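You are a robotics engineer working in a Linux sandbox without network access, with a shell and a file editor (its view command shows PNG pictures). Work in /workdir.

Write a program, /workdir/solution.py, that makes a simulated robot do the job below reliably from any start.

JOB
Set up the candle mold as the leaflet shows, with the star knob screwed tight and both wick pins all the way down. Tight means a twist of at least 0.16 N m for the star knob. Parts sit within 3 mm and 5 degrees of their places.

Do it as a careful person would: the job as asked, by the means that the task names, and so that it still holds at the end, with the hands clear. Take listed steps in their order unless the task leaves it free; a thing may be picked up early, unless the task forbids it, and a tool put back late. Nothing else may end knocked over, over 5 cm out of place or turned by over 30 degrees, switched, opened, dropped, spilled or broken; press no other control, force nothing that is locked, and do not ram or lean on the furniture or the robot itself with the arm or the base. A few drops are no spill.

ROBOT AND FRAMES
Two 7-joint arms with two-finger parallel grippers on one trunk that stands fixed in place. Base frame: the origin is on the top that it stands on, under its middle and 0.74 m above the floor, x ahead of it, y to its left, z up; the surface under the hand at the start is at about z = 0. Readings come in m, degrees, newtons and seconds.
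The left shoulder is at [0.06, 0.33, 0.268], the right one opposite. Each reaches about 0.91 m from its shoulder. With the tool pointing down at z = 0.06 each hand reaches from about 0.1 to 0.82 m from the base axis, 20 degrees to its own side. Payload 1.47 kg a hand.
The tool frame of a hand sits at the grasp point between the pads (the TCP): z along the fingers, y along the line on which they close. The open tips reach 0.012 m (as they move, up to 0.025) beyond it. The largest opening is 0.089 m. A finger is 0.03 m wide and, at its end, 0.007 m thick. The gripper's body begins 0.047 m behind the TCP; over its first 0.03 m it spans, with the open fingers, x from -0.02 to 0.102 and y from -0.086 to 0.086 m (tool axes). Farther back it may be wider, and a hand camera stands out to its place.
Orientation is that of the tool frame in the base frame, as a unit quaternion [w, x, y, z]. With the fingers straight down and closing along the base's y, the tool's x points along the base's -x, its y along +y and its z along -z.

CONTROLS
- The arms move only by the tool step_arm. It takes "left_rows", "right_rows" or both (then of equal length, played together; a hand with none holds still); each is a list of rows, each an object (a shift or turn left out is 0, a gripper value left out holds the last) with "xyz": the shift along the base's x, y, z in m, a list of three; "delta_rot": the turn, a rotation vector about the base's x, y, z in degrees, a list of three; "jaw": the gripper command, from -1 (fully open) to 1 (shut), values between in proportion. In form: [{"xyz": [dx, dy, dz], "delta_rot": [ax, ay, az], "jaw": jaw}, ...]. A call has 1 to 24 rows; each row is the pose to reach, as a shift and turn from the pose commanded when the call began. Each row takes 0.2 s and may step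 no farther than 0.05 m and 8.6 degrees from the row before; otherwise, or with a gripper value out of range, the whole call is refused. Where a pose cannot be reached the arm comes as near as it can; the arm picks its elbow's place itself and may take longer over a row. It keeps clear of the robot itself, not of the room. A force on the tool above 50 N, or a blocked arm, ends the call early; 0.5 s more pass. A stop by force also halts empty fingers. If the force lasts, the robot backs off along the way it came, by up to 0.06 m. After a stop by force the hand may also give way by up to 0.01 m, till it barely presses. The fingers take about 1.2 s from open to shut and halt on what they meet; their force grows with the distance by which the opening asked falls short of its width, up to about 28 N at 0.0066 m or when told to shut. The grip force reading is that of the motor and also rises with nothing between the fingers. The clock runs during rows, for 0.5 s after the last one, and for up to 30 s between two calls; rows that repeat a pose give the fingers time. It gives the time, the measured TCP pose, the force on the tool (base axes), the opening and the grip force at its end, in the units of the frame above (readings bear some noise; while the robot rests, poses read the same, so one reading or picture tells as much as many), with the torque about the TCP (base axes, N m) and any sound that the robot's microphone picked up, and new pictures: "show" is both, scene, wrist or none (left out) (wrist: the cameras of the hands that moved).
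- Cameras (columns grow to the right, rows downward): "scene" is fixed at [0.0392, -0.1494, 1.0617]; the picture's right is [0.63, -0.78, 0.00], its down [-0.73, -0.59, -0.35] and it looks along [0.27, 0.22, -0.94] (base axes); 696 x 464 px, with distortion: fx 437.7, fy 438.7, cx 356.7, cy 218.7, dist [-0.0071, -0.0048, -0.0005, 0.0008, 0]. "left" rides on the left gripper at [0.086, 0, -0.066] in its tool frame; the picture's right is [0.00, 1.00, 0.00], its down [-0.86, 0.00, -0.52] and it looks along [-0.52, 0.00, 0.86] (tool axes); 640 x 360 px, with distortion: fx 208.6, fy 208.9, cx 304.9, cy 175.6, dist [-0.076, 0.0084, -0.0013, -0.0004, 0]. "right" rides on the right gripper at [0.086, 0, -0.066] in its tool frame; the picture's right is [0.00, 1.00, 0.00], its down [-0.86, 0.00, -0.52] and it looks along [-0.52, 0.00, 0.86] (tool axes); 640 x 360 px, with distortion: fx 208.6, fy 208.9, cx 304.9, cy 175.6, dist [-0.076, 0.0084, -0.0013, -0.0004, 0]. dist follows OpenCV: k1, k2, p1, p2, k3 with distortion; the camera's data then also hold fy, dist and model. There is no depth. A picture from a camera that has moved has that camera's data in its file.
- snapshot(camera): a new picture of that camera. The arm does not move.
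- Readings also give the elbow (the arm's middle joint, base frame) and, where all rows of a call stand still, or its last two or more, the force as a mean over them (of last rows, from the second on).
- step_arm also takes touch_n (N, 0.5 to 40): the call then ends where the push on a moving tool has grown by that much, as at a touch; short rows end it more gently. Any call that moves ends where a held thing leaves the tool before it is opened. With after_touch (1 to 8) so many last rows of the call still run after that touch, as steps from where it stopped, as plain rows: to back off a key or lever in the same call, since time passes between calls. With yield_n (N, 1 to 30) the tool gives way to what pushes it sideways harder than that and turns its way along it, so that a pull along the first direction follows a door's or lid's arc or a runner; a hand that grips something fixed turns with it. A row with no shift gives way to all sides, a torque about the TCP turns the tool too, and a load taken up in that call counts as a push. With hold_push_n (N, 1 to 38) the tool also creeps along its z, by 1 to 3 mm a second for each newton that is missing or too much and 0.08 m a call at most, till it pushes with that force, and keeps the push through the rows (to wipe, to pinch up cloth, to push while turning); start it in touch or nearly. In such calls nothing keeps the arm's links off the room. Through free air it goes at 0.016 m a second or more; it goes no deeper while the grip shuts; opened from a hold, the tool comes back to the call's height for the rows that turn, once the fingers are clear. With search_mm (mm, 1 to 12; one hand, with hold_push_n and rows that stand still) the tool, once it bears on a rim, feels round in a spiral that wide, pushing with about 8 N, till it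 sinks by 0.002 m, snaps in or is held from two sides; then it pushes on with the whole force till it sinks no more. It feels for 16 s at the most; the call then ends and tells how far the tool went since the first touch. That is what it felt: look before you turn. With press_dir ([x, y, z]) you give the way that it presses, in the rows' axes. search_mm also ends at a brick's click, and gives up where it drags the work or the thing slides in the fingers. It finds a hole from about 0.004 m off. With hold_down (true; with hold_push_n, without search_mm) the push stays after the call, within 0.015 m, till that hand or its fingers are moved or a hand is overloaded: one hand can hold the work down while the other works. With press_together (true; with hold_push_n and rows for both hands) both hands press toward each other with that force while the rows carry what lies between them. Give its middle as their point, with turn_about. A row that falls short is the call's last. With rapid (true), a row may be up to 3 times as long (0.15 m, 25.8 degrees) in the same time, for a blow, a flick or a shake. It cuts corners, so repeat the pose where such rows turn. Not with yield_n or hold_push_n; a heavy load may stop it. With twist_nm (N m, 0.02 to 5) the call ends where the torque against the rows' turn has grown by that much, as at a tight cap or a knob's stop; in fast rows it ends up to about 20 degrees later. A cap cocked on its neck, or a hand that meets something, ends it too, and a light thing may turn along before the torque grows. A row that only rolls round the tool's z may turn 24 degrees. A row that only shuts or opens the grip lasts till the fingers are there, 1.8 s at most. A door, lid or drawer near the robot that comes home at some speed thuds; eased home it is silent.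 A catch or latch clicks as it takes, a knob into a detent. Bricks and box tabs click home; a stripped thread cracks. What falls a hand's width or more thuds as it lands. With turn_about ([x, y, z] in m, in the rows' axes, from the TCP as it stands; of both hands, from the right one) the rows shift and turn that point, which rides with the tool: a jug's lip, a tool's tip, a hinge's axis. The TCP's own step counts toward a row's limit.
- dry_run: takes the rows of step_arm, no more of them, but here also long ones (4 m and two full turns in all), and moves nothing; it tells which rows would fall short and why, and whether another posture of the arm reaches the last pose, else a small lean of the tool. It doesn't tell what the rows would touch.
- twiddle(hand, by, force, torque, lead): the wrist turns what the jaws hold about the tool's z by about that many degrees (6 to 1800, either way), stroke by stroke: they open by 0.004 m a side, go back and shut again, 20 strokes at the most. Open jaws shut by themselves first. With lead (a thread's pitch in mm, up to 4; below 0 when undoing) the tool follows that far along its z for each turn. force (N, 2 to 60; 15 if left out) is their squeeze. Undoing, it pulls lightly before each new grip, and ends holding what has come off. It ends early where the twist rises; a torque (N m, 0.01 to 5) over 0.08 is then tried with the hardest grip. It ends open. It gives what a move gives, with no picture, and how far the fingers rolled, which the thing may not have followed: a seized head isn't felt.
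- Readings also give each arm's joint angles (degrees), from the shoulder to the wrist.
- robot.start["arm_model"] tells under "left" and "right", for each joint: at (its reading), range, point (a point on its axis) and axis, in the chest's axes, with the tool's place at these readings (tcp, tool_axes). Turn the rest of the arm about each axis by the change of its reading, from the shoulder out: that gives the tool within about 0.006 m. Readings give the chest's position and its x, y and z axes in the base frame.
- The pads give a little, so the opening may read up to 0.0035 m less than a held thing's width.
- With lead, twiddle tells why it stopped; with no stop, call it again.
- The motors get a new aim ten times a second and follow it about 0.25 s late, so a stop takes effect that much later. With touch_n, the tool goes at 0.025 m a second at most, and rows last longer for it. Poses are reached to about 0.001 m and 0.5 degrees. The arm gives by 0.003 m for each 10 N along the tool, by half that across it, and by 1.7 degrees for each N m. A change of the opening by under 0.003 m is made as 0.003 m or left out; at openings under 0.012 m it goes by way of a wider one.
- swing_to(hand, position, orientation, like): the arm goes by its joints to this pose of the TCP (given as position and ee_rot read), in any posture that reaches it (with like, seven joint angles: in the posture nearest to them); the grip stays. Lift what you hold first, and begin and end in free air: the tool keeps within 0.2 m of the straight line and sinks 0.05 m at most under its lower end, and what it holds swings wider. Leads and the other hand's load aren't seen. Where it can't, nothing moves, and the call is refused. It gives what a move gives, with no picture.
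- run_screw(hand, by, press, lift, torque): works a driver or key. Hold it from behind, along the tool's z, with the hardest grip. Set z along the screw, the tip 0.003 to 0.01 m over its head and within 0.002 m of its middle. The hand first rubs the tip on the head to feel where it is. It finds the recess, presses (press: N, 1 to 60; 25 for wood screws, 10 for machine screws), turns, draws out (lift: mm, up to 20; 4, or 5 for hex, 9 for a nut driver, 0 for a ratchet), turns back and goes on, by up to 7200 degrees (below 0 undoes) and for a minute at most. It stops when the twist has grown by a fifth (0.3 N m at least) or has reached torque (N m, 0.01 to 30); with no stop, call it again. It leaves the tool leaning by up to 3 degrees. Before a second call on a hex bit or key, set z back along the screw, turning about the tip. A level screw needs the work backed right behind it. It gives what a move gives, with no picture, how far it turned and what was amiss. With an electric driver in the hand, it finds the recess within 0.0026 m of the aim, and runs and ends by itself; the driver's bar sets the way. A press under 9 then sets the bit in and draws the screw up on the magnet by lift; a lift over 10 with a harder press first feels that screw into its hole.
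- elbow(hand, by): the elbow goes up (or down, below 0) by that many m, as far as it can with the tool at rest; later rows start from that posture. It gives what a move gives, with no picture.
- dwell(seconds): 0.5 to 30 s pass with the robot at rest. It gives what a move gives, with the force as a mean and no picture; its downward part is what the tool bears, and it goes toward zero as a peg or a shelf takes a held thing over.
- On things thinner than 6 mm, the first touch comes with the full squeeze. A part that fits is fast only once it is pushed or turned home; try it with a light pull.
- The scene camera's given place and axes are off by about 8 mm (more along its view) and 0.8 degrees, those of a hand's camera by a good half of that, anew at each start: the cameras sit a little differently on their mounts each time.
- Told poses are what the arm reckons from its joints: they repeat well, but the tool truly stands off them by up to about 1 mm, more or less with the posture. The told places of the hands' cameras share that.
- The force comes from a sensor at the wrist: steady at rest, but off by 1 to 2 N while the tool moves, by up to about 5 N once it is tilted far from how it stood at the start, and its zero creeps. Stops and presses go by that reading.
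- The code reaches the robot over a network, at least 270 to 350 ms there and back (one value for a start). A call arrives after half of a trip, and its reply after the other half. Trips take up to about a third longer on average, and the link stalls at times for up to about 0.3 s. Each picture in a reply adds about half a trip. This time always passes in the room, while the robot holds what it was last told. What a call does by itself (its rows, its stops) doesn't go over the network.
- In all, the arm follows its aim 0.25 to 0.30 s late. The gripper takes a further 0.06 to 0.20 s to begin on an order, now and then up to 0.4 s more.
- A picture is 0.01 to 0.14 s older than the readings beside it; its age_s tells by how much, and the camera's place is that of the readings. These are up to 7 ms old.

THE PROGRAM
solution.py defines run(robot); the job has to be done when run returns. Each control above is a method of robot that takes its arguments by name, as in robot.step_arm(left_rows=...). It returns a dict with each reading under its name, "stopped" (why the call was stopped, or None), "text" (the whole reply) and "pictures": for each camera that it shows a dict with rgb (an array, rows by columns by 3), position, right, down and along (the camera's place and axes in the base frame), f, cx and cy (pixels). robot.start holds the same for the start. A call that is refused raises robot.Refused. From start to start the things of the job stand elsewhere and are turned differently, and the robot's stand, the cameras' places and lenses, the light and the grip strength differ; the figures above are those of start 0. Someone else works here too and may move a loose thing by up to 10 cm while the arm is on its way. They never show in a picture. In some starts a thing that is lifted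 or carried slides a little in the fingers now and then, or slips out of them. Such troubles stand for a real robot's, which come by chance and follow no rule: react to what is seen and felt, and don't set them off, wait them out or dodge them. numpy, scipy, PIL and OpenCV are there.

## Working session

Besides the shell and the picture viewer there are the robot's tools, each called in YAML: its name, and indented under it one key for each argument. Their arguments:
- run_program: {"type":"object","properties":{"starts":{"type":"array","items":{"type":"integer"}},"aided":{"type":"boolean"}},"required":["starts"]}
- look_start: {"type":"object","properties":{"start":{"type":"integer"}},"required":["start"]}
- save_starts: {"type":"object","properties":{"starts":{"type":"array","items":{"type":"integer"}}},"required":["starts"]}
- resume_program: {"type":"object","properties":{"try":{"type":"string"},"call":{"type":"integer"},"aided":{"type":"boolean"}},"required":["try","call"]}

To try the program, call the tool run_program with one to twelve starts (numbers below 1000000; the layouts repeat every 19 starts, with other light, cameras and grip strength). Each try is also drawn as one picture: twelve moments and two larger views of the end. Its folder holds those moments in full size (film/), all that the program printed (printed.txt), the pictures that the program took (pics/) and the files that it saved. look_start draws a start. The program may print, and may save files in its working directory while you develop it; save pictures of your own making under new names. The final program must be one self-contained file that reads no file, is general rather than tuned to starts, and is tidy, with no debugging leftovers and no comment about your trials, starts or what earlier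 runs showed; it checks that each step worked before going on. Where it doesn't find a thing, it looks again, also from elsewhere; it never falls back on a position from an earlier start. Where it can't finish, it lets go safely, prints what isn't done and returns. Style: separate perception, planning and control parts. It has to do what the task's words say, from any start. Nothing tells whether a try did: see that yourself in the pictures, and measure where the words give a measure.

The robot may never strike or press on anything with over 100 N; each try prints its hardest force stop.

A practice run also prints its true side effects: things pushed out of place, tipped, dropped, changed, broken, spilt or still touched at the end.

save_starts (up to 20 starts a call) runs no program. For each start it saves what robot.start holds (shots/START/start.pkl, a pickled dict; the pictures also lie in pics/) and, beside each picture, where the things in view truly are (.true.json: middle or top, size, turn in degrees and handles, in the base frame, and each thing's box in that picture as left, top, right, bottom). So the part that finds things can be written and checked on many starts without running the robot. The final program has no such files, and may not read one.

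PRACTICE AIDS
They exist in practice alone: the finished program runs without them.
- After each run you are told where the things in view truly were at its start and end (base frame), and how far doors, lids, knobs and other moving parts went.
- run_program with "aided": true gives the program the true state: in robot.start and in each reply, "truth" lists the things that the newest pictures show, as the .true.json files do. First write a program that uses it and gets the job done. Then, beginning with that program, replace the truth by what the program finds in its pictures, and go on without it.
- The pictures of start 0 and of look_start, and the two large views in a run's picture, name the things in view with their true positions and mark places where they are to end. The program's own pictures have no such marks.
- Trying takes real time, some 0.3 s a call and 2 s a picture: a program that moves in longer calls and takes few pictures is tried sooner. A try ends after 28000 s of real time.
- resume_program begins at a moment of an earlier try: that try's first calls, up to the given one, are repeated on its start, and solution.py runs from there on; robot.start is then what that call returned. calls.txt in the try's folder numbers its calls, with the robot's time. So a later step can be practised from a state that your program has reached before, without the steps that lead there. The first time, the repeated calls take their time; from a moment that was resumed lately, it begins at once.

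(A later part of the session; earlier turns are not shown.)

```bash
cd /workdir/dev && wc -l src/*.py mock1.py && cat build.sh && cat src/00_head.py src/10_parts.py src/15_hand.py
```

```text
   164 src/00_head.py
   152 src/10_parts.py
    18 src/15_hand.py
   221 src/20_perception.py
   313 src/25_scene.py
   240 src/30_planning.py
   125 src/35_grasps.py
   118 src/38_planner.py
   102 src/40_control.py
   382 src/50_job.py
   173 mock1.py
  2008 total
#!/bin/bash
cd /workdir; cat dev/src/[0-4]*.py dev/truthlib.py "$@" > solution.py
"""Sets up the two-cavity candle mold: seals, tubes, yoke, star knob, wick pins.

The file has five parts: geometry and the parts' shapes, perception, planning, control, and the job.
Poses are 4 x 4 matrices in the base frame; lengths are in m and angles in degrees.
"""
import heapq
import itertools
from collections import Counter
from dataclasses import dataclass, field, replace

import cv2
import numpy as np
from scipy.linalg import block_diag
from scipy.spatial.distance import cdist
from scipy.spatial.transform import Rotation

SIDES = ("left", "right")
OTHER = {"left": "right", "right": "left"}
OUTWARD = {"left": 1, "right": -1}
UP = np.array([0.0, 0.0, 1.0])


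class Trouble(Exception):
    """A step did not work as planned; the job looks again and tries anew."""


class Barred(Trouble):
    """The robot refused a call, and nothing moved."""


class Moved(Trouble):
    """A thing is not where the plan had it."""


# ======================================================================================================
# Geometry
# ======================================================================================================

def frame(rotation=None, origin=(0.0, 0.0, 0.0)):
    pose = np.eye(4)
    if rotation is not None:
        pose[:3, :3] = rotation
    pose[:3, 3] = origin
    return pose


def shift(x=0.0, y=0.0, z=0.0):
    return frame(None, (x, y, z))


def spin(axis, degrees):
    """Turn about axis "x", "y" or "z"; an array of angles gives an array of poses."""
    angle = np.radians(np.asarray(degrees, float))
    i, j = {"x": (1, 2), "y": (2, 0), "z": (0, 1)}[axis]
    pose = np.zeros(angle.shape + (4, 4)) + np.eye(4)
    pose[..., i, i] = pose[..., j, j] = np.cos(angle)
    pose[..., j, i] = np.sin(angle)
    pose[..., i, j] = -pose[..., j, i]
    return pose


def invert(pose):
    return frame(pose[:3, :3].T, -pose[:3, :3].T @ pose[:3, 3])


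def carry(pose, points):
    """Points given in a frame (or in each of many frames), in that frame's parent."""
    return np.asarray(points) @ np.swapaxes(pose[..., :3, :3], -1, -2) + (
        pose[:3, 3] if pose.ndim == 2 else pose[..., None, :3, 3])


def unit(vectors):
    return vectors / (np.linalg.norm(vectors, axis=-1, keepdims=True) + 1e-12)


def moved(pose, by):
    return frame(pose[:3, :3], pose[:3, 3] + by)


def nudged(pose, by, pivot):
    """The pose shifted by by[:3] and turned about the pivot by the rotation vector by[3:] (radians)."""
    return frame(Rotation.from_rotvec(by[3:]).as_matrix(), pivot + by[:3]) @ moved(pose, -pivot)


def difference(start, end):
    """The shift and the rotation vector, both in the parent's axes, that lead from start to end."""
    turn = Rotation.from_matrix(end[:3, :3] @ start[:3, :3].T).as_rotvec(degrees=True)
    return end[:3, 3] - start[:3, 3], turn


def between(start, end, step, turn_step):
    """Poses on the straight way from start to end, without start."""
    way, turn = difference(start, end)
    count = int(np.ceil(max(np.linalg.norm(way) / step, np.linalg.norm(turn) / turn_step, 1e-6)))
    return [frame(Rotation.from_rotvec(turn * t, degrees=True).as_matrix() @ start[:3, :3], start[:3, 3] + way * t)
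            for t in np.arange(1, count + 1) / count]


def angle_between(a, b):
    return float(np.degrees(np.arctan2(np.linalg.norm(np.cross(a, b)), np.dot(a, b))))


def heading(pose):
    return float(np.degrees(np.arctan2(pose[1, 0], pose[0, 0])))


def ramp(values, low, high):
    return np.clip((values - low) / (high - low), 0, 1)


def ring(radius, count, z=0.0):
    angle = np.arange(count) * 2 * np.pi / count
    return np.stack([radius * np.cos(angle), radius * np.sin(angle), np.full(count, z)], 1)


def lattice(xs, ys, zs):
    return np.array(list(itertools.product(xs, ys, zs)), float)


@dataclass
class Solid:
    """A box, or a drum about its own z, for collision checks."""
    pose: np.ndarray
    half: np.ndarray
    round: bool = False

    def at(self, pose):
        return Solid(pose @ self.pose, self.half, self.round)

    def distance(self, points):
        local = (points - self.pose[:3, 3]) @ self.pose[:3, :3]
        if self.round:
            out = np.stack([np.hypot(local[..., 0], local[..., 1]), np.abs(local[..., 2])], -1) - self.half[1:]
        else:
            out = np.abs(local) - self.half
        return np.linalg.norm(np.maximum(out, 0), axis=-1) + np.minimum(out.max(-1), 0)

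    def blocks(self, eye, points):
        """Which points are hidden from the eye by this solid."""
        start = self.pose[:3, :3].T @ (eye - self.pose[:3, 3])[:, None]
        ray = self.pose[:3, :3].T @ (points - eye).T + 1e-12
        through, half = -start / ray, np.abs(self.half[:, None] / ray)
        enter, leave = (through - half).max(0), (through + half).min(0)
        if self.round:
            square = ray[0] ** 2 + ray[1] ** 2
            through = -(start[0] * ray[0] + start[1] * ray[1]) / square
            half = np.sqrt(np.maximum(through ** 2 - (start[0] ** 2 + start[1] ** 2 - self.half[0] ** 2) / square, 0))
            enter, leave = np.maximum(enter, through - half), np.minimum(leave, through + half)
        return np.maximum(enter, 0) < np.minimum(leave, 1 - 0.001 / np.linalg.norm(ray, axis=0))

    def surface(self):
        """Points spread over the solid's outline."""
        xs, ys, zs = (np.linspace(-h, h, int(2 * h / 0.015) + 2) for h in self.half)
        local = np.vstack([ring(self.half[0], 8, z) for z in zs]) if self.round else lattice(xs, ys, zs)
        return carry(self.pose, local)


def box(length, width, bottom, top, x=0.0, y=0.0):
    return Solid(shift(x, y, (bottom + top) / 2), np.array([length, width, top - bottom]) / 2)


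def drum(radius, bottom, top):
    return Solid(shift(z=(bottom + top) / 2), np.array([radius, radius, (top - bottom) / 2]), True)



# ======================================================================================================
# The kit. Each part has its origin under its middle and its z upward as it sits in the finished mold.
# ======================================================================================================

PLATE = (0.170, 0.076, 0.012)
CAVITY_X, RECESS_RADIUS, RECESS_FLOOR = 0.045, 0.026, 0.010
POST_RADIUS, POST_TOP = 0.004, 0.124
FLANGE_RADIUS, FLANGE_TOP, PLUG_RADIUS, SEAL_TOP = 0.025, 0.010, 0.0215, 0.018
TUBE_RADIUS, BORE_RADIUS, TUBE_LENGTH = 0.0244, 0.0219, 0.0848
YOKE, BOSS_HEIGHT = (0.146, 0.020, 0.018), 0.006
HUB_RADIUS, HUB_TOP, STAR_RADIUS, STAR_FLATS, KNOB_TOP = 0.008, 0.011, 0.018, 0.032, 0.023
SHAFT_RADIUS, HEAD_RADIUS, HEAD_BOTTOM, PIN_TOP = 0.002, 0.007, 0.096, 0.118
BOARD = (0.170, 0.190, 0.009)
HOLDER_RADIUS, HOLDER_TOP, PIN_IN_HOLDER = 0.016, 0.049, 0.011
LEAFLET_WIDTH, LEAFLET_LENGTH, LEAFLET_LEAN, LEAFLET_DEPTH = 0.420, 0.297, 27.0, 0.193

TUBE_SEAT = RECESS_FLOOR + FLANGE_TOP
YOKE_TOP = TUBE_SEAT + TUBE_LENGTH + YOKE[2] - BOSS_HEIGHT
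SEAT_HEIGHT = {"seal": RECESS_FLOOR, "tube": TUBE_SEAT, "yoke": YOKE_TOP - YOKE[2], "knob": YOKE_TOP,
               "pin": YOKE_TOP - HEAD_BOTTOM}
ENTRY_DEPTH = {"seal": PLATE[2] - RECESS_FLOOR, "tube": SEAL_TOP - FLANGE_TOP, "knob": POST_TOP - YOKE_TOP,
               "yoke": POST_TOP - YOKE_TOP + YOKE[2] - BOSS_HEIGHT, "pin": HEAD_BOTTOM}

SOLIDS = {
    "base": [box(PLATE[0], PLATE[1], 0, PLATE[2]), drum(POST_RADIUS, 0, POST_TOP)],
    "seal": [drum(FLANGE_RADIUS, 0, FLANGE_TOP), drum(PLUG_RADIUS, FLANGE_TOP, SEAL_TOP)],
    "tube": [drum(TUBE_RADIUS, 0, TUBE_LENGTH)],
    "yoke": [box(YOKE[0], YOKE[1], 0, YOKE[2])],
    "knob": [drum(HUB_RADIUS, 0, HUB_TOP), drum(STAR_RADIUS, HUB_TOP, KNOB_TOP)],
    "pin": [drum(SHAFT_RADIUS, 0, HEAD_BOTTOM), drum(HEAD_RADIUS, HEAD_BOTTOM, PIN_TOP)],
    "board": [box(BOARD[0], BOARD[1], 0, BOARD[2])],
    "holder": [drum(HOLDER_RADIUS, 0, HOLDER_TOP)],
    "leaflet": [box(LEAFLET_WIDTH, 0.02, 0, LEAFLET_LENGTH + 0.006, y=0.008).at(spin("x", -LEAFLET_LEAN)),
                box(LEAFLET_WIDTH, 0.10, 0, 0.16, y=0.135), box(LEAFLET_WIDTH, LEAFLET_DEPTH, 0, 0.01, y=0.097)],
}


def lathe(*profile, x=0.0, y=0.0):
    """Points on a round body with these (radius, height) corners."""
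    return np.vstack([ring(radius, 36, z) for radius, z in profile]) + (x, y, 0)


def slab(length, width, corner, *heights, x=0.0):
    """Points round a rectangle with rounded corners, at each height."""
    arcs = carry(spin("z", 7.5), ring(corner, 24))
    outline = arcs + np.sign(arcs) * (length / 2 - corner, width / 2 - corner, 0)
    return np.vstack([outline + (x, 0, z) for z in heights])


def lobe(turn):
    """Points round one lobe of the star knob."""
    angle = np.arange(-18, 19, 4.0)
    radius = 0.0151 + 0.0026 * np.cos(np.radians(6 * angle))
    outline = np.vstack([radius[:, None] * spin("z", turn + angle)[:, :3, 0], np.zeros(3)])
    return np.vstack([outline + 0.0116 * UP, outline + 0.0224 * UP])


# Convex lumps, with their paints, whose joint outline is what a camera sees of a part.
LUMPS = {
    "base": [("metal", lathe((POST_RADIUS, PLATE[2]), (POST_RADIUS, POST_TOP - 0.002), (0.0028, POST_TOP)))],
    "seal": [("red", lathe((0.024, 0), (FLANGE_RADIUS, 0.001), (FLANGE_RADIUS, FLANGE_TOP))),
             ("red", lathe((PLUG_RADIUS, FLANGE_TOP), (PLUG_RADIUS, 0.014), (0.0198, SEAL_TOP)))],
    "tube": [("metal", lathe((TUBE_RADIUS, 0), (TUBE_RADIUS, TUBE_LENGTH)))],
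    "yoke": [("yellow", slab(YOKE[0], YOKE[1], 0.005, BOSS_HEIGHT, YOKE[2]))]
    + [("yellow", np.vstack([slab(0.038, 0.015, 0.003, 0, x=x), slab(0.042, 0.018, 0.003, 0.003, BOSS_HEIGHT, x=x)]))
       for x in (-CAVITY_X, CAVITY_X)],
    "knob": [("slate", lathe((HUB_RADIUS, 0), (HUB_RADIUS, HUB_TOP))),
             ("slate", lathe((0.0136, 0.0116), (0.0136, 0.0224)))] + [("slate", lobe(60 * k)) for k in range(6)],
    "pin": [("metal", lathe((0.001, 0), (SHAFT_RADIUS, 0.002), (SHAFT_RADIUS, HEAD_BOTTOM))),
            ("blue", lathe((0.006, HEAD_BOTTOM), (HEAD_RADIUS, 0.097), (HEAD_RADIUS, 0.116), (0.0053, PIN_TOP)))],
    "board": [("not mat", slab(BOARD[0], BOARD[1], 0.010, 0, BOARD[2]))],
    "holder": [("not mat", lathe((HOLDER_RADIUS, 0), (HOLDER_RADIUS, HOLDER_TOP)))],
    "leaflet": [("pale", carry(spin("x", 90 - LEAFLET_LEAN) @ shift(y=LEAFLET_LENGTH / 2),
                               slab(LEAFLET_WIDTH, LEAFLET_LENGTH, 0.001, 0)))],
}

# Rims of flat faces that are brighter than what lies beyond: (points, face up 1 or down -1, outer 1 or hole -1).
RIMS = {
    "base": [(slab(PLATE[0], PLATE[1], 0.010, PLATE[2]), 1, 1)]
    + [(lathe((RECESS_RADIUS, PLATE[2]), x=x), 1, -1) for x in (-CAVITY_X, CAVITY_X)],
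    "seal": [(lathe((0.005, SEAL_TOP)), 1, -1)],
    "tube": [(lathe((radius, z)), face, side) for radius, side in ((TUBE_RADIUS, 1), (BORE_RADIUS, -1))
             for z, face in ((0, -1), (TUBE_LENGTH, 1))],
    "yoke": [(lathe((radius, YOKE[2]), x=x), 1, -1)
             for x, radius in ((-CAVITY_X, 0.0023), (0, 0.0043), (CAVITY_X, 0.0023))],
}


def seat_of(kind, end):
    """A part's pose on the base, at its end -1 or 1, or (0) on the post."""
    return shift(end * CAVITY_X, 0, SEAT_HEIGHT[kind])


def spread(shifts, turns):
    """The covariance of a pose from its deviations along (m) and about (degrees) three axes."""
    return np.diag(np.r_[np.broadcast_to(shifts, 3), np.radians(np.broadcast_to(turns, 3))] ** 2)


def spread_about(joint, shifts, turns, middle):
    """The same for deviations along and about a joint's axes, for a body whose middle lies elsewhere."""
    axes = joint[:3, :3]
    lever = np.block([[axes, np.cross(axes.T, middle - joint[:3, 3]).T], [np.zeros((3, 3)), axes]])
    return lever @ spread(shifts, turns) @ lever.T


def twins_of(kind, step=12, any_turn=False):
    """Motions that leave a part looking the same; round parts, or on request all, turn in these steps."""
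    periods = {} if any_turn else {"base": 180, "board": 90, "leaflet": 360, "yoke": 180, "knob": 60}
    turns = spin("z", np.arange(0, 360, periods.get(kind, step)))
    if kind == "tube":
        return np.concatenate([turns, shift(z=TUBE_LENGTH) @ spin("x", 180) @ turns])
    return turns


def nearest_twin(kind, pose, like, any_turn=False):
    """Of the poses in which a part looks the same, the one that is turned most like another."""
    twins = pose @ twins_of(kind, 0.5, any_turn)
    return twins[(twins[:, :3, :3] * like[:3, :3]).sum((1, 2)).argmax()]


@dataclass(eq=False)
class Thing:
    """A thing with its pose, the doubt about that pose, and the parts fitted to it (posed in its own frame)."""
    kind: str
    pose: np.ndarray
    doubt: np.ndarray = field(default_factory=lambda: spread(0.01, 10))
    fitted: list = field(default_factory=list)

    def members(self):
        return [(self.kind, self.pose)] + [(part.kind, self.pose @ part.pose) for part in self.fitted]

    def solids(self):
        return [solid.at(pose) for kind, pose in self.members() for solid in SOLIDS[kind]]

    def points(self):
        return carry(self.pose, np.vstack([points for _, points in LUMPS[self.kind]]))

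    def gap_to(self, pose):
        """How far the thing's points lie from where they would be in that pose, at the most."""
        own = np.vstack([points for _, points in LUMPS[self.kind]])
        return np.linalg.norm(carry(nearest_twin(self.kind, pose, self.pose), own) - self.points(), axis=1).max()

    @property
    def middle(self):
        points = self.points()
        return (points.min(0) + points.max(0)) / 2

    @property
    def tilt(self):
        return angle_between(self.pose[:3, 2], UP)


FULL_OPENING = 0.0889
MAST = [drum(0.055, 0, 0.09), box(0.19, 0.06, 0, 0.125, x=-0.03),
        drum(0.04, 0, 0.95).at(shift(0.016, 0, 0) @ spin("y", -13.7))]


def tip_reach(opening):
    """How far the fingertips stand beyond the TCP."""
    return float(np.sqrt(0.055 ** 2 - (opening / 2 - 0.009) ** 2) - 0.030)


def hand_solids(opening):
    """The parts of a hand that stand in its camera's view, in the tool frame."""
    pad, tip = opening / 2, tip_reach(opening)
    fingers = [box(0.032, width, tip - back, tip - front, y=side * (pad + width / 2)) for side in (-1, 1)
               for width, front, back in ((0.008, -0.001, 0.02), (0.015, 0.008, 0.05), (0.04, 0.03, 0.1))]
    return fingers + [box(0.054, 0.12, -0.12, -0.044)]
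```

```bash
cd /workdir/dev && cat src/30_planning.py src/35_grasps.py
```

```text
# ======================================================================================================
# Planning
# ======================================================================================================

UPPER_ARM = np.array([0.0525, 0.0, 0.293])
FOREARM = np.array([-0.0775, 0.0, 0.3425])
WRIST_TO_TCP = np.array([-0.076, 0.0, 0.247])
TOOL_FLIP = np.diag([-1.0, -1.0, 1.0])
LEAST_ELBOW_BEND = 38.0
FAR = 0.03


def rot(axis, radians):
    return spin(axis, np.degrees(radians))[..., :3, :3]


def hand_balls(opening):
    """Balls (centres in the tool frame, radii with their safety margins) that cover the hand."""
    pad, tip = opening / 2, tip_reach(opening)
    swing = np.arcsin((pad - 0.009) / 0.055) + np.radians(27)
    pivot = np.array([0, 0.035, -0.091])
    knuckle = pivot + 0.049 * np.array([0, np.sin(swing), np.cos(swing)])
    across = np.linspace(-0.0145, 0.0145, 7)
    finger = [(lattice(across, (pad + 0.0005, pad + 0.0065), (tip - 0.0005, tip - 0.006)), 0.002),
              (lattice(across, (pad + 0.0005, pad + 0.0125), tip - np.array([0.013, 0.021, 0.029])), 0.003),
              (lattice((-0.009, 0, 0.009), (pad + 0.009,), tip - np.array([0.038, 0.048])), 0.012),
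              (np.linspace([0, pad + 0.011, tip - 0.046], knuckle, 5), 0.013),
              (np.linspace(knuckle, pivot, 4)[1:3], 0.013)]
    body = [(lattice((-0.008, 0.008), np.linspace(-0.04, 0.04, 7), (-0.059, -0.075)), 0.017),
            (lattice((-0.005, 0.005), np.linspace(-0.03, 0.03, 5), (-0.097,)), 0.027),
            (lattice((0,), (-0.018, 0, 0.018), (-0.122, -0.145)), 0.041),
            (lattice((-0.045, -0.034), (-0.008, 0.008), (-0.092, -0.106, -0.12)), 0.017),
            (np.linspace([0.035, 0, -0.122], [0.08, 0, -0.092], 6), 0.012),
            (lattice((0.085, 0.101), (-0.007, 0.007), (-0.069, -0.087)), 0.021)]
    groups = finger + [(centres * (1, -1, 1), radius) for centres, radius in finger] + body
    return (np.vstack([centres for centres, _ in groups]),
            np.concatenate([np.full(len(centres), radius) for centres, radius in groups]))


class Arm:
    """Kinematics of one arm; joint angles are in degrees, as the robot reads them."""

    LINK_RADII = np.repeat([0.075, 0.070, 0.058], [5, 7, 4])

    def __init__(self, side, start):
        model = start["arm_model"][side]
        self.side = side
        self.shoulder = np.array(model["point"][0]) + start["chest position"]
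        self.signs = np.where(np.arange(7) % 2, 1.0, np.sign(model["axis"][0][2]))
        self.low, self.high = np.array(model["range"]).T + [[6.0], [-6.0]]
        self.low[3] = LEAST_ELBOW_BEND

    def column(self, radius):
        """The fixed part of the arm, under its shoulder."""
        return drum(radius, 0, 0.33).at(shift(*self.shoulder[:2]))

    def room_to_roll(self, joints):
        """How far the last joint can still turn the tool clockwise about its z."""
        last = np.asarray(joints)[..., 6]
        return self.high[6] - last if self.signs[6] > 0 else last - self.low[6]

    def _chain(self, joints):
        angles = np.radians(np.asarray(joints) * self.signs)
        turns = list(itertools.accumulate((rot("zy"[i % 2], angles[..., i]) for i in range(7)), np.matmul))
        elbow = self.shoulder + turns[2] @ UPPER_ARM
        wrist = elbow + turns[3] @ FOREARM
        return turns, elbow, wrist, wrist + turns[5] @ WRIST_TO_TCP

    def tool(self, joints):
        turns, _, _, tcp = self._chain(joints)
        pose = np.zeros(tcp.shape[:-1] + (4, 4)) + np.eye(4)
        pose[..., :3, :3], pose[..., :3, 3] = turns[6] @ TOOL_FLIP, tcp
        return pose

    def link_balls(self, joints):
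        """Centres of balls (with LINK_RADII) along the upper arm, the forearm and the wrist."""
        turns, elbow, wrist, tcp = self._chain(joints)
        forearm = elbow + turns[3] @ (FOREARM * (1, 0, 0.3))
        neck = wrist + turns[5] @ (WRIST_TO_TCP * (1, 0, 0))
        flange = tcp - 0.17 * turns[6][..., 2]
        spans = [(self.shoulder + 0 * elbow, elbow, np.linspace(0, 1, 5)), (elbow, forearm, [0.5]),
                 (forearm, wrist, np.linspace(0, 1, 6)), (wrist, neck, [0.5]), (neck, flange, [0, 0.5, 1])]
        return np.stack([a + (b - a) * t for a, b, ts in spans for t in ts], -2)

    def within_limits(self, joints):
        return ((joints > self.low) & (joints < self.high)).all(-1)

    def postures(self, pose):
        """All joint angles, in steps of the last joint, that give this tool pose."""
        last = np.radians(np.arange(-168.0, 169.0, 1.5))
        hand = pose[:3, :3] @ TOOL_FLIP @ rot("z", -last)
        to_wrist = pose[:3, 3] - hand @ WRIST_TO_TCP - self.shoulder
        upper, fore = np.linalg.norm(UPPER_ARM), np.linalg.norm(FOREARM)
        cosine = ((to_wrist ** 2).sum(1) - upper ** 2 - fore ** 2) / (2 * upper * fore)
        bend = (np.arccos(np.clip(cosine, -1, 1)) + np.arctan2(UPPER_ARM[0], UPPER_ARM[2])
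                - np.arctan2(FOREARM[0], FOREARM[2]))
        span = UPPER_ARM + rot("y", bend) @ FOREARM
        lean = np.arctan2(span[:, 0], span[:, 2])
        line, hinge = unit(to_wrist), hand[:, :, 1]
        along = (hinge * line).sum(1)
        across = hinge - along[:, None] * line
        swivel = -along / (np.tan(bend - lean) * np.linalg.norm(across, axis=1) + 1e-12)
        valid = (np.abs(cosine) < 1) & (np.abs(swivel) < 1)
        swivel, across, found = np.clip(swivel, -1, 1)[:, None], unit(across), []
        for turn, flip in itertools.product((1, -1), repeat=2):
            out = swivel * across + turn * np.sqrt(1 - swivel ** 2) * np.cross(line, across)
            arm = np.stack([out, np.cross(line, out), line], -1) @ rot("y", -lean)
            rest = np.swapaxes(arm @ rot("y", bend), 1, 2) @ hand
            angles = [np.arctan2(flip * arm[:, 1, 2], flip * arm[:, 0, 2]),
                      flip * np.arccos(np.clip(arm[:, 2, 2], -1, 1)),
                      np.arctan2(flip * arm[:, 2, 1], -flip * arm[:, 2, 0]), bend,
                      np.arctan2(-rest[:, 0, 1], rest[:, 1, 1]), np.arctan2(-rest[:, 2, 0], rest[:, 2, 2]), last]
            joints = np.degrees(np.stack(angles, 1)) * self.signs
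            found.append(joints[valid & self.within_limits(joints)])
        return np.vstack(found)

    def strain(self, joints):
        """How awkward postures are: 0 for an upright elbow and joints far from their ends."""
        room = np.minimum(joints - self.low, self.high - joints)
        return ((joints[..., 2] / 70) ** 2 + (joints[..., 4] / 110) ** 2 + (joints[..., 0] / 200) ** 2
                + 2.0 * (joints[..., 5] < -5) + (np.maximum(0, 1 - room / 25) ** 2).sum(-1))

    def follow(self, joints, poses):
        """The joint path of least motion along straight lines through poses, or None if there is none."""
        joints = np.array(joints, float)
        path, last = [joints], self.tool(joints)
        for corner in poses:
            for goal in between(last, corner, 0.012, 5.0):
                for _ in range(2):
                    turns, elbow, wrist, tcp = self._chain(joints)
                    axes = np.array([turns[i][:, 2 - i % 2] for i in range(7)]) * self.signs[:, None]
                    pivots = np.array([self.shoulder] * 3 + [elbow, wrist, wrist, tcp])
                    jacobian = np.vstack([np.cross(axes, tcp - pivots).T, axes.T])
                    way, turn = difference(frame(turns[6] @ TOOL_FLIP, tcp), goal)
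                    step = np.linalg.lstsq(jacobian, np.r_[way, np.radians(turn)], rcond=None)[0]
                    joints = joints + np.degrees(step)
                if np.abs(joints - path[-1]).max() > 14 or not self.within_limits(joints):
                    return None
                path.append(joints)
            last = corner


class Space:
    """What one arm has to keep clear of: the table, the things on it and the rest of the robot."""

    def __init__(self, arm, solids, other_arm, other_joints):
        self.arm = arm
        self.solids = solids + MAST + [other_arm.column(0.09)]
        self.column = arm.column(0.09)
        hand, radii = hand_balls(FULL_OPENING)
        self.other = np.vstack([other_arm.link_balls(other_joints), carry(other_arm.tool(other_joints), hand[::3])])
        self.other_radii = np.r_[Arm.LINK_RADII, radii[::3]] + 0.06

    def gaps(self, centres, radii, solids):
        """For each set of balls, its least gap (up to FAR) to the table, the other arm and each solid."""
        flat, sizes = centres.reshape(-1, 3), np.tile(radii, len(centres))
        low, high = flat.min(0) - radii.max() - FAR, flat.max(0) + radii.max() + FAR
        gaps = np.full((len(solids) + 2, len(flat)), FAR)
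        gaps[0] = np.minimum(flat[:, 2] - sizes, FAR)
        near = ((self.other + self.other_radii[:, None] > low) & (self.other - self.other_radii[:, None] < high)).all(1)
        if near.any():
            gaps[1] = np.minimum((cdist(flat, self.other[near]) - self.other_radii[near]).min(1) - sizes, FAR)
        for row, solid in zip(gaps[2:], solids):
            middle, extent = solid.pose[:3, 3], np.abs(solid.pose[:3, :3]) @ solid.half
            if (middle + extent > low).all() and (middle - extent < high).all():
                close = np.flatnonzero(np.abs(flat[:, 2] - middle[2]) - sizes < extent[2] + FAR)
                row[close] = np.minimum(solid.distance(flat[close]) - sizes[close], FAR)
        return gaps.reshape(len(gaps), len(centres), -1).min(2).T

    def hand_gaps(self, poses, opening):
        centres, radii = hand_balls(opening)
        return self.gaps(carry(np.asarray(poses), centres), radii, self.solids + [self.column])

    def load_gaps(self, poses, load):
        """Gaps of a held part, whose pose is given in the tool frame."""
        points = np.vstack([solid.surface() for solid in load.solids()])
        return self.gaps(carry(np.asarray(poses), points), np.full(len(points), 0.003), self.solids + [self.column])

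    def link_gaps(self, path):
        balls, radii = self.arm.link_balls(path), Arm.LINK_RADII
        hand, sizes = hand_balls(FULL_OPENING)
        hand = carry(self.arm.tool(path), hand[::5])
        own = np.linalg.norm(hand[:, :, None] - balls[:, None, :4], axis=-1) - sizes[::5, None] - radii[:4]
        return np.min([self.gaps(balls[:, 1:], radii[1:], self.solids).min(1), own.min((1, 2)),
                       (self.column.distance(balls[:, 9:]) - radii[9:]).min(1) + 0.03], 0)

    def path_gaps(self, path, opening, load=None):
        poses = self.arm.tool(path)
        gaps = np.minimum(self.link_gaps(path), self.hand_gaps(poses, opening).min(1))
        return gaps if load is None else np.minimum(gaps, self.load_gaps(poses, load).min(1))


def swing_is_clear(space, start, end, opening, load):
    """Whether the straight way in joint space is free, with more room in its middle than at its ends."""
    path = np.linspace(start, end, int(np.abs(end - start).max() / 3) + 3)
    tcp = space.arm.tool(path)[:, :3, 3]
    chord = unit(tcp[-1] - tcp[0])
    along = np.clip((tcp - tcp[0]) @ chord, 0, np.linalg.norm(tcp[-1] - tcp[0]))
    if (np.linalg.norm(tcp - tcp[0] - along[:, None] * chord, axis=1).max() > 0.16
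            or tcp[:, 2].min() < min(tcp[0, 2], tcp[-1, 2]) - 0.03):
        return False
    gaps = space.path_gaps(path, opening, load)
    from_ends = [gaps[i] - 0.002 + 0.1 * np.linalg.norm(tcp - tcp[i], axis=1) for i in (0, -1)]
    return bool((gaps >= np.minimum(0.02, np.minimum(*from_ends))).all())


def plan_swings(space, start, goal, opening, load=None, barred=()):
    """Postures to swing through from start to goal, by a lazy shortest-path search; None if there is no way."""
    arm, nodes = space.arm, [np.array(start, float), np.array(goal, float)]
    for seed, rise, inward in itertools.product(nodes[:2], (0.06, 0.14, 0.24), (0.0, 0.1, 0.2)):
        pose = arm.tool(seed)
        home = unit((arm.shoulder - pose[:3, 3]) * (1, 1, 0))
        path = arm.follow(seed, [moved(pose, rise * UP + inward * home)])
        if path is not None:
            nodes.append(path[-1])
    for t, back in itertools.product((0.0, 0.25, 0.5, 0.75, 1.0), (-10.0, -35.0)):
        blend = nodes[0] + t * (nodes[1] - nodes[0])
        nodes.append(np.array([blend[0] + blend[2], back, 0.0, 85.0 - back, 0.0, 95.0, blend[6]]))
    queue, reached = [(0.0, 0, ())], set()
    while queue:
        cost, node, trail = heapq.heappop(queue)
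        if node in reached:
            continue
        if trail and (any(np.allclose(nodes[trail[-1]], a, atol=3) and np.allclose(nodes[node], b, atol=3)
                          for a, b in barred)
                      or not swing_is_clear(space, nodes[trail[-1]], nodes[node], opening, load)):
            continue
        if node == 1:
            return [nodes[i] for i in trail[1:] + (1,)]
        reached.add(node)
        for other in set(range(len(nodes))) - reached:
            if other == 1 or arm.within_limits(nodes[other]):
                ahead = np.abs(nodes[other] - nodes[1]).max() + 50 * (other != 1)
                behind = np.abs(nodes[node] - nodes[1]).max() + 50
                step = np.abs(nodes[other] - nodes[node]).max() + 50
                heapq.heappush(queue, (cost + step + ahead - behind, other, trail + (node,)))
    return None


@dataclass(eq=False)
class Grasp:
    """A tool pose in the part's frame, the opening that holds the part, and the opening to come with."""
    pose: np.ndarray
    width: float
    pitch: float
    cost: float

    @property
    def wide(self):
        return min(self.width + 0.018, FULL_OPENING)


def grasp_on_axis(width, height, pitch, across=0.0, turn=0.0, along=0.0, cost=0.0):
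    """The part's axis crosses the fingertips' edge at this height, "across" off the edge's middle."""
    pose = (spin("z", turn) @ shift(along, 0, height) @ spin("x", 180) @ spin("y", pitch)
            @ shift(-across, 0, -tip_reach(width)))
    return Grasp(pose, width, pitch, cost + (abs(pitch) / 25) ** 1.5 + 0.3 * (pitch < 0))


def grasps_of(kind):
    found = []
    for pitch in (0, 10, -10, 20, -20, 30, -30, 40, -40, 50, -50, 60, -60):
        sine = np.sin(np.radians(abs(pitch)))
        corner = -np.sign(pitch) * min(0.008, 0.0004 * abs(pitch))
        dip = (0.015 - abs(corner)) * sine
        if kind == "seal" and abs(pitch) <= 40:
            found.append(grasp_on_axis(2 * FLANGE_RADIUS, 0.003 + dip, pitch, corner))
        elif kind == "tube":
            found += [grasp_on_axis(2 * TUBE_RADIUS, TUBE_LENGTH - depth, pitch, corner, cost=cost)
                      for depth, cost in ((0.030, 0.0), (0.018, 1.0))]
        elif kind == "yoke" and abs(pitch) <= 30:
            found.append(grasp_on_axis(YOKE[1], 0.004 + 0.015 * sine, pitch))
        elif kind == "knob":
            found += [grasp_on_axis(width, max(HUB_TOP, 0.003 + 0.015 * sine), pitch, turn=turn, cost=cost)
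                      for width, turn, cost in ((STAR_FLATS, 0, 0.0), (2 * STAR_RADIUS, 30, 1.0))]
        elif kind == "pin":
            found.append(grasp_on_axis(2 * HEAD_RADIUS, HEAD_BOTTOM + 0.003 + dip, pitch, corner))
    return found


@dataclass
class Visit:
    """A reach to a tool pose: the posture to begin in, and the corners of the ways in and out."""
    side: str
    joints: np.ndarray
    way_in: list
    way_out: list
    cost: float


CLEAR_HEIGHT, BACK_OFF = 0.145, 0.04


def ways_up(arm, pose, first, below):
    """Ways from a tool pose, through a first shift, to where what hangs "below" the TCP is over everything."""
    near = moved(pose, first)
    home = unit((arm.shoulder - pose[:3, 3]) * (1, 1, 0))
    rise = max(CLEAR_HEIGHT + below - near[2, 3], 0.015)
    for inward in (0.0, 0.04, 0.09, 0.15, -0.05):
        yield [near, moved(near, rise * UP + inward * home)]


def hang_of(load):
    return max(0.03, -min(solid.surface()[:, 2].min() for solid in load.solids()))


def plan_visit(space, pose, opening, load, lift, joints_now, taking, roll):
    """Plans the empty way (along the fingers) and the loaded way (upward) to and from a tool pose."""
    arm = space.arm
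    postures = arm.postures(pose)
    if not len(postures):
        return None
    costs = arm.strain(postures) + np.abs(postures - joints_now).max(1) / 300
    costs[(space.link_gaps(postures) < 0) | (arm.room_to_roll(postures) < roll)] = np.inf
    below = hang_of(Thing(load.kind, frame(pose[:3, :3]) @ load.pose))

    def first_free(joints, ways, held):
        for way in ways:
            path = arm.follow(joints, way)
            if (path is not None and space.path_gaps(path, opening).min() > 0
                    and (not held or space.load_gaps(arm.tool(path[int(lift / 0.012) + 1:]), load).min() > 0)):
                return way, path[-1]
        return None

    for _ in range(4):
        best = int(np.argmin(costs))
        if not np.isfinite(costs[best]):
            break
        joints, cost = postures[best], costs[best]
        costs[np.abs(postures - joints).max(1) < 25] = np.inf
        empty = first_free(joints, ways_up(arm, pose, -BACK_OFF * pose[:3, 2], 0.03), False)
        loaded = empty and first_free(joints, ways_up(arm, pose, lift * UP, below), True)
        if loaded:
            (way_in, begin), (way_out, _) = (empty, loaded) if taking else (loaded, empty)
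            return Visit(arm.side, begin, way_in[::-1] + [pose], way_out, float(cost))
    return None


def tool_poses(space, part_poses, grasp):
    """The (cost, tool pose) pairs of a grasp at which the hand is free and maybe in reach, cheapest first."""
    poses = part_poses @ grasp.pose
    wrist = poses[:, :3, 3] - WRIST_TO_TCP[2] * poses[:, :3, 2] - space.arm.shoulder
    poses = poses[(poses[:, 2, 2] < -0.3) & (np.linalg.norm(wrist, axis=1) < 0.72)]
    if not len(poses):
        return []
    gaps = np.minimum(space.hand_gaps(poses, grasp.wide), space.hand_gaps(poses, grasp.width))
    costs = (np.maximum(0, 1 - gaps / 0.015) ** 2).sum(1) + 2 * (1 + poses[:, 2, 2]) + 3 * np.abs(poses[:, 2, 1])
    return [(costs[i], poses[i]) for i in np.argsort(costs) if gaps[i].min() > 0]


def best_visit(space, kind, part_poses, grasp, joints_now, taking, lift, roll=0.0):
    """The best of the first few visits that work with this grasp at any of the part's poses."""
    load, best, tries = Thing(kind, invert(grasp.pose)), None, 0
    for cost, pose in tool_poses(space, part_poses, grasp):
        if best is not None and (cost + 0.3 > best.cost or tries > 5):
            break
        visit = plan_visit(space, pose, grasp.wide, load, lift, joints_now, taking, roll)
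        tries += visit is not None
        if visit is not None and (best is None or visit.cost + cost < best.cost):
            visit.cost += cost
            best = visit
    return best
```

```bash
cd /workdir/dev && cat src/38_planner.py src/40_control.py
```

```text
THREAD_START = 150.0


def downward(x, y, z, yaw, pitch=0.0):
    return shift(x, y, z) @ spin("z", yaw) @ spin("x", 180) @ spin("y", pitch)


def overview_poses(side):
    sign = OUTWARD[side]
    return [downward(0.32, 0.2 * sign, 0.38, 0, 15), downward(0.5, 0, 0.38, -90 * sign, 15)]


def search_poses(side):
    sign = OUTWARD[side]
    return overview_poses(side) + [downward(0.4, 0.3 * sign, 0.38, 90 * sign, 15), downward(0.55, 0.1 * sign, 0.38, 0, 15),
                                   downward(0.4, 0.1 * sign, 0.38, 160 * sign, 10)]


@dataclass
class Goal:
    """Where a part is to be put: into its seat on the mold, or down on the mat to be taken anew."""
    pose: np.ndarray
    on_mold: bool


@dataclass
class Transfer:
    cost: float
    part: Thing
    grasp: Grasp
    take: Visit
    goal: Goal


class Planner:
    """Chooses arms, grasps and ways for the scene as it is known."""

    def __init__(self, arms, scene, joints_of):
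        self.arms, self.scene, self.joints_of = arms, scene, joints_of
        self.unseen = []
        self.setbacks = Counter()
        self.rest = {}
        for side, arm in arms.items():
            postures = arm.postures(downward(0.2, 0.6 * OUTWARD[side], 0.40, 60 * OUTWARD[side]))
            self.rest[side] = postures[arm.strain(postures).argmin()]

    def space(self, side, without=None, other_joints=None):
        """What an arm has to avoid, with the other arm at rest unless its joints are given."""
        solids = [solid for thing in self.scene.things if thing not in (without, self.scene.held)
                  for solid in thing.solids()]
        return Space(self.arms[side], solids + self.unseen, self.arms[OTHER[side]],
                     self.rest[OTHER[side]] if other_joints is None else other_joints)

    def posture(self, side, pose):
        """The easiest free posture for a tool pose, or None."""
        postures = self.arms[side].postures(pose)
        if len(postures):
            postures = postures[self.space(side).path_gaps(postures, FULL_OPENING) > 0.005]
        return postures[self.arms[side].strain(postures).argmin()] if len(postures) else None

    def round_views(self, side, middle):
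        """Postures that look at a point on the table from three sides."""
        away = middle - self.arms[side].shoulder
        for turn in np.degrees(np.arctan2(away[1], away[0])) + np.array([-100, 0, 100]):
            postures = (self.posture(side, downward(*middle[:2], height, turn) @ shift(-0.03)) for height in (0.2, 0.27))
            yield from itertools.islice((joints for joints in postures if joints is not None), 1)

    def put(self, side, part, grasp, goal, joints):
        """The visit that puts a held part at its goal, or None. The knob has to sit in line with the wrist."""
        screwing = goal.on_mold and part.kind == "knob"
        if screwing and angle_between(grasp.pose[:3, 2], -UP) > 4:
            return None
        lift = 0.01 + ENTRY_DEPTH[part.kind] * goal.on_mold
        poses = moved(goal.pose, 0.003 * UP) @ twins_of(part.kind, any_turn=not goal.on_mold or screwing)
        return best_visit(self.space(side, part), part.kind, poses, grasp, joints, False, lift, THREAD_START * screwing)

    def transfer(self, part, goal, without=None):
        """The cheapest way of taking a part such that it can be put at the goal, or None."""
        on_mold = any(np.linalg.norm((part.middle - mold.middle)[:2]) < 0.08 for mold in self.scene.of_kind("base"))
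        lift = ENTRY_DEPTH[part.kind] + 0.01 if on_mold else 0.05 if part.kind == "pin" else 0.02
        options = [(grasp.cost + self.setbacks[part.kind, side, grasp.pitch], side, grasp)
                   for grasp in grasps_of(part.kind) for side in SIDES
                   if not (goal.on_mold and part.kind == "knob" and grasp.pitch)]
        best = None
        for cost, side, grasp in sorted(options, key=lambda option: option[0]):
            if best and cost + 0.5 > best.cost:
                break
            take = best_visit(self.space(side, without or part), part.kind, part.pose @ twins_of(part.kind), grasp,
                              self.joints_of(side), True, lift)
            put = take and self.put(side, without or part, grasp, goal, take.joints)
            if put and (best is None or cost + take.cost + put.cost < best.cost):
                best = Transfer(cost + take.cost + put.cost, part, grasp, take, goal)
        return best

    def stopovers(self, part, near):
        """Goals on bare mat, well apart from everything and from each other, nearest to a point first."""
        spots = self.scene.bare_spots
        for solid in self.scene.solids(part):
            spots = spots[solid.distance(spots + 0.005 * UP) > 0.05 + np.ptp(part.points(), axis=0).max() / 2]
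        while len(spots):
            spot = spots[np.linalg.norm(spots - near, axis=1).argmin()]
            spots = spots[np.linalg.norm(spots - spot, axis=1) > 0.07]
            yield Goal(shift(*spot), False)

    def fetch(self, parts, seat):
        """A transfer of one of the parts into the seat; failing that, to a place from which one is possible."""
        transfers = [transfer for transfer in (self.transfer(part, seat) for part in parts) if transfer]
        if transfers:
            return min(transfers, key=lambda transfer: transfer.cost)
        for part in parts:
            for stop in itertools.islice(self.stopovers(part, (part.middle + 2 * seat.pose[:3, 3]) / 3), 8):
                onward = self.transfer(Thing(part.kind, stop.pose), seat, part)
                transfer = onward and onward.cost < 8 and self.transfer(part, stop)
                if transfer:
                    return transfer
        raise Trouble(f"no way was found to take the {parts[0].kind}")

# ======================================================================================================
# Control
# ======================================================================================================

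class Hands:
    """Moves the arms and keeps their newest readings."""

    def __init__(self, robot):
        self.robot = robot
        self.state = robot.start

    def call(self, control, **arguments):
        try:
            reply = getattr(self.robot, control)(**arguments)
        except self.robot.Refused as refusal:
            raise Barred(f"{control} was refused: {refusal}") from None
        if "left_position" in reply:
            self.state = reply
        return reply

    def pose(self, side):
        w, x, y, z = self.state[side + "_ee_rot"]
        return frame(Rotation.from_quat([x, y, z, w]).as_matrix(), self.state[side + "_position"])

    def joints(self, side):
        return np.array(self.state[side + "_joint angles"], float)

    def opening(self, side):
        return self.state[side + "_opening"]

    def force(self, side):
        return np.array(self.state[side + "_contact_force"], float)

    def twist(self, side):
        """The torque about the fingers' line that resists a clockwise turn."""
        return -float(np.dot(self.state[side + "_ft_torque"], self.pose(side)[:3, 2]))

    def height(self, side):
        return self.state[side + "_position"][2]

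    def swing(self, arm, joints):
        pose = arm.tool(joints)
        x, y, z, w = Rotation.from_matrix(pose[:3, :3]).as_quat().tolist()
        reply = self.call("swing_to", hand=arm.side, position=pose[:3, 3].tolist(), orientation=[w, x, y, z],
                          like=joints.tolist())
        if reply["stopped"]:
            raise Trouble(f"the {arm.side} arm was stopped on its way: {reply['stopped']}")

    def step(self, side, rows, **options):
        """Plays rows with one hand; returns why it was stopped, or None."""
        return self.call("step_arm", **{side + "_rows": rows}, **options)["stopped"]

    def move(self, side, corners, step=0.04, opening=None, **options):
        """Goes along straight lines through the corners."""
        start = self.pose(side)
        for stretch in itertools.count():
            poses = [pose for a, b in zip([start] + corners, corners) for pose in between(a, b, step * 1.2 ** stretch, 8.0)]
            if len(poses) <= 24 or stretch > 12:
                break
        jaw = {} if opening is None else {"jaw": jaw_for(opening)}
        rows = [{"xyz": way.tolist(), "delta_rot": turn.tolist(), **jaw}
                for way, turn in (difference(start, pose) for pose in poses)]
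        return self.step(side, rows, **options)

    def go(self, side, corners, **options):
        """The same through free air, where any stop or shortfall is trouble."""
        stopped = self.move(side, corners, **options)
        way, turn = difference(self.pose(side), corners[-1])
        if stopped or np.linalg.norm(way) > 0.006 or np.linalg.norm(turn) > 4:
            raise Trouble(f"the {side} hand did not arrive: {stopped or 'it fell short'}")

    def settle(self, side, goal, point):
        """Goes to a pose and shifts the hand till a point that rides with it stands right."""
        self.go(side, [goal], step=0.015)
        for _ in range(2):
            error = (carry(goal, point) - carry(self.pose(side), point)) * (1, 1, 0)
            if np.linalg.norm(error) > 0.0004:
                self.step(side, [{"xyz": error.tolist()}])

    def sink(self, side, depth, pace):
        """Goes straight down, at this pace (m a row), till the hand touches something."""
        count = int(np.clip(np.ceil(depth / pace), 1, 24))
        return self.step(side, [{"xyz": [0, 0, -depth * (i + 1) / count]} for i in range(count)], touch_n=3)

    def press(self, side, newtons):
        self.step(side, [{}] * 3, hold_push_n=newtons, press_dir=[0, 0, -1])

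    def roll(self, side, degrees, pace, **options):
        """Turns the hand about its fingers' line, clockwise as the hand sees it."""
        count, axis = int(np.ceil(abs(degrees) / pace)), self.pose(side)[:3, 2]
        return self.step(side, [{"delta_rot": (axis * degrees * (i + 1) / count).tolist()} for i in range(count)],
                         **options)

    def grip(self, side, opening):
        self.step(side, [{"jaw": jaw_for(opening)}])
        return self.opening(side)


def jaw_for(opening):
    return float(np.clip(1 - 2 * opening / FULL_OPENING, -1, 1))
```

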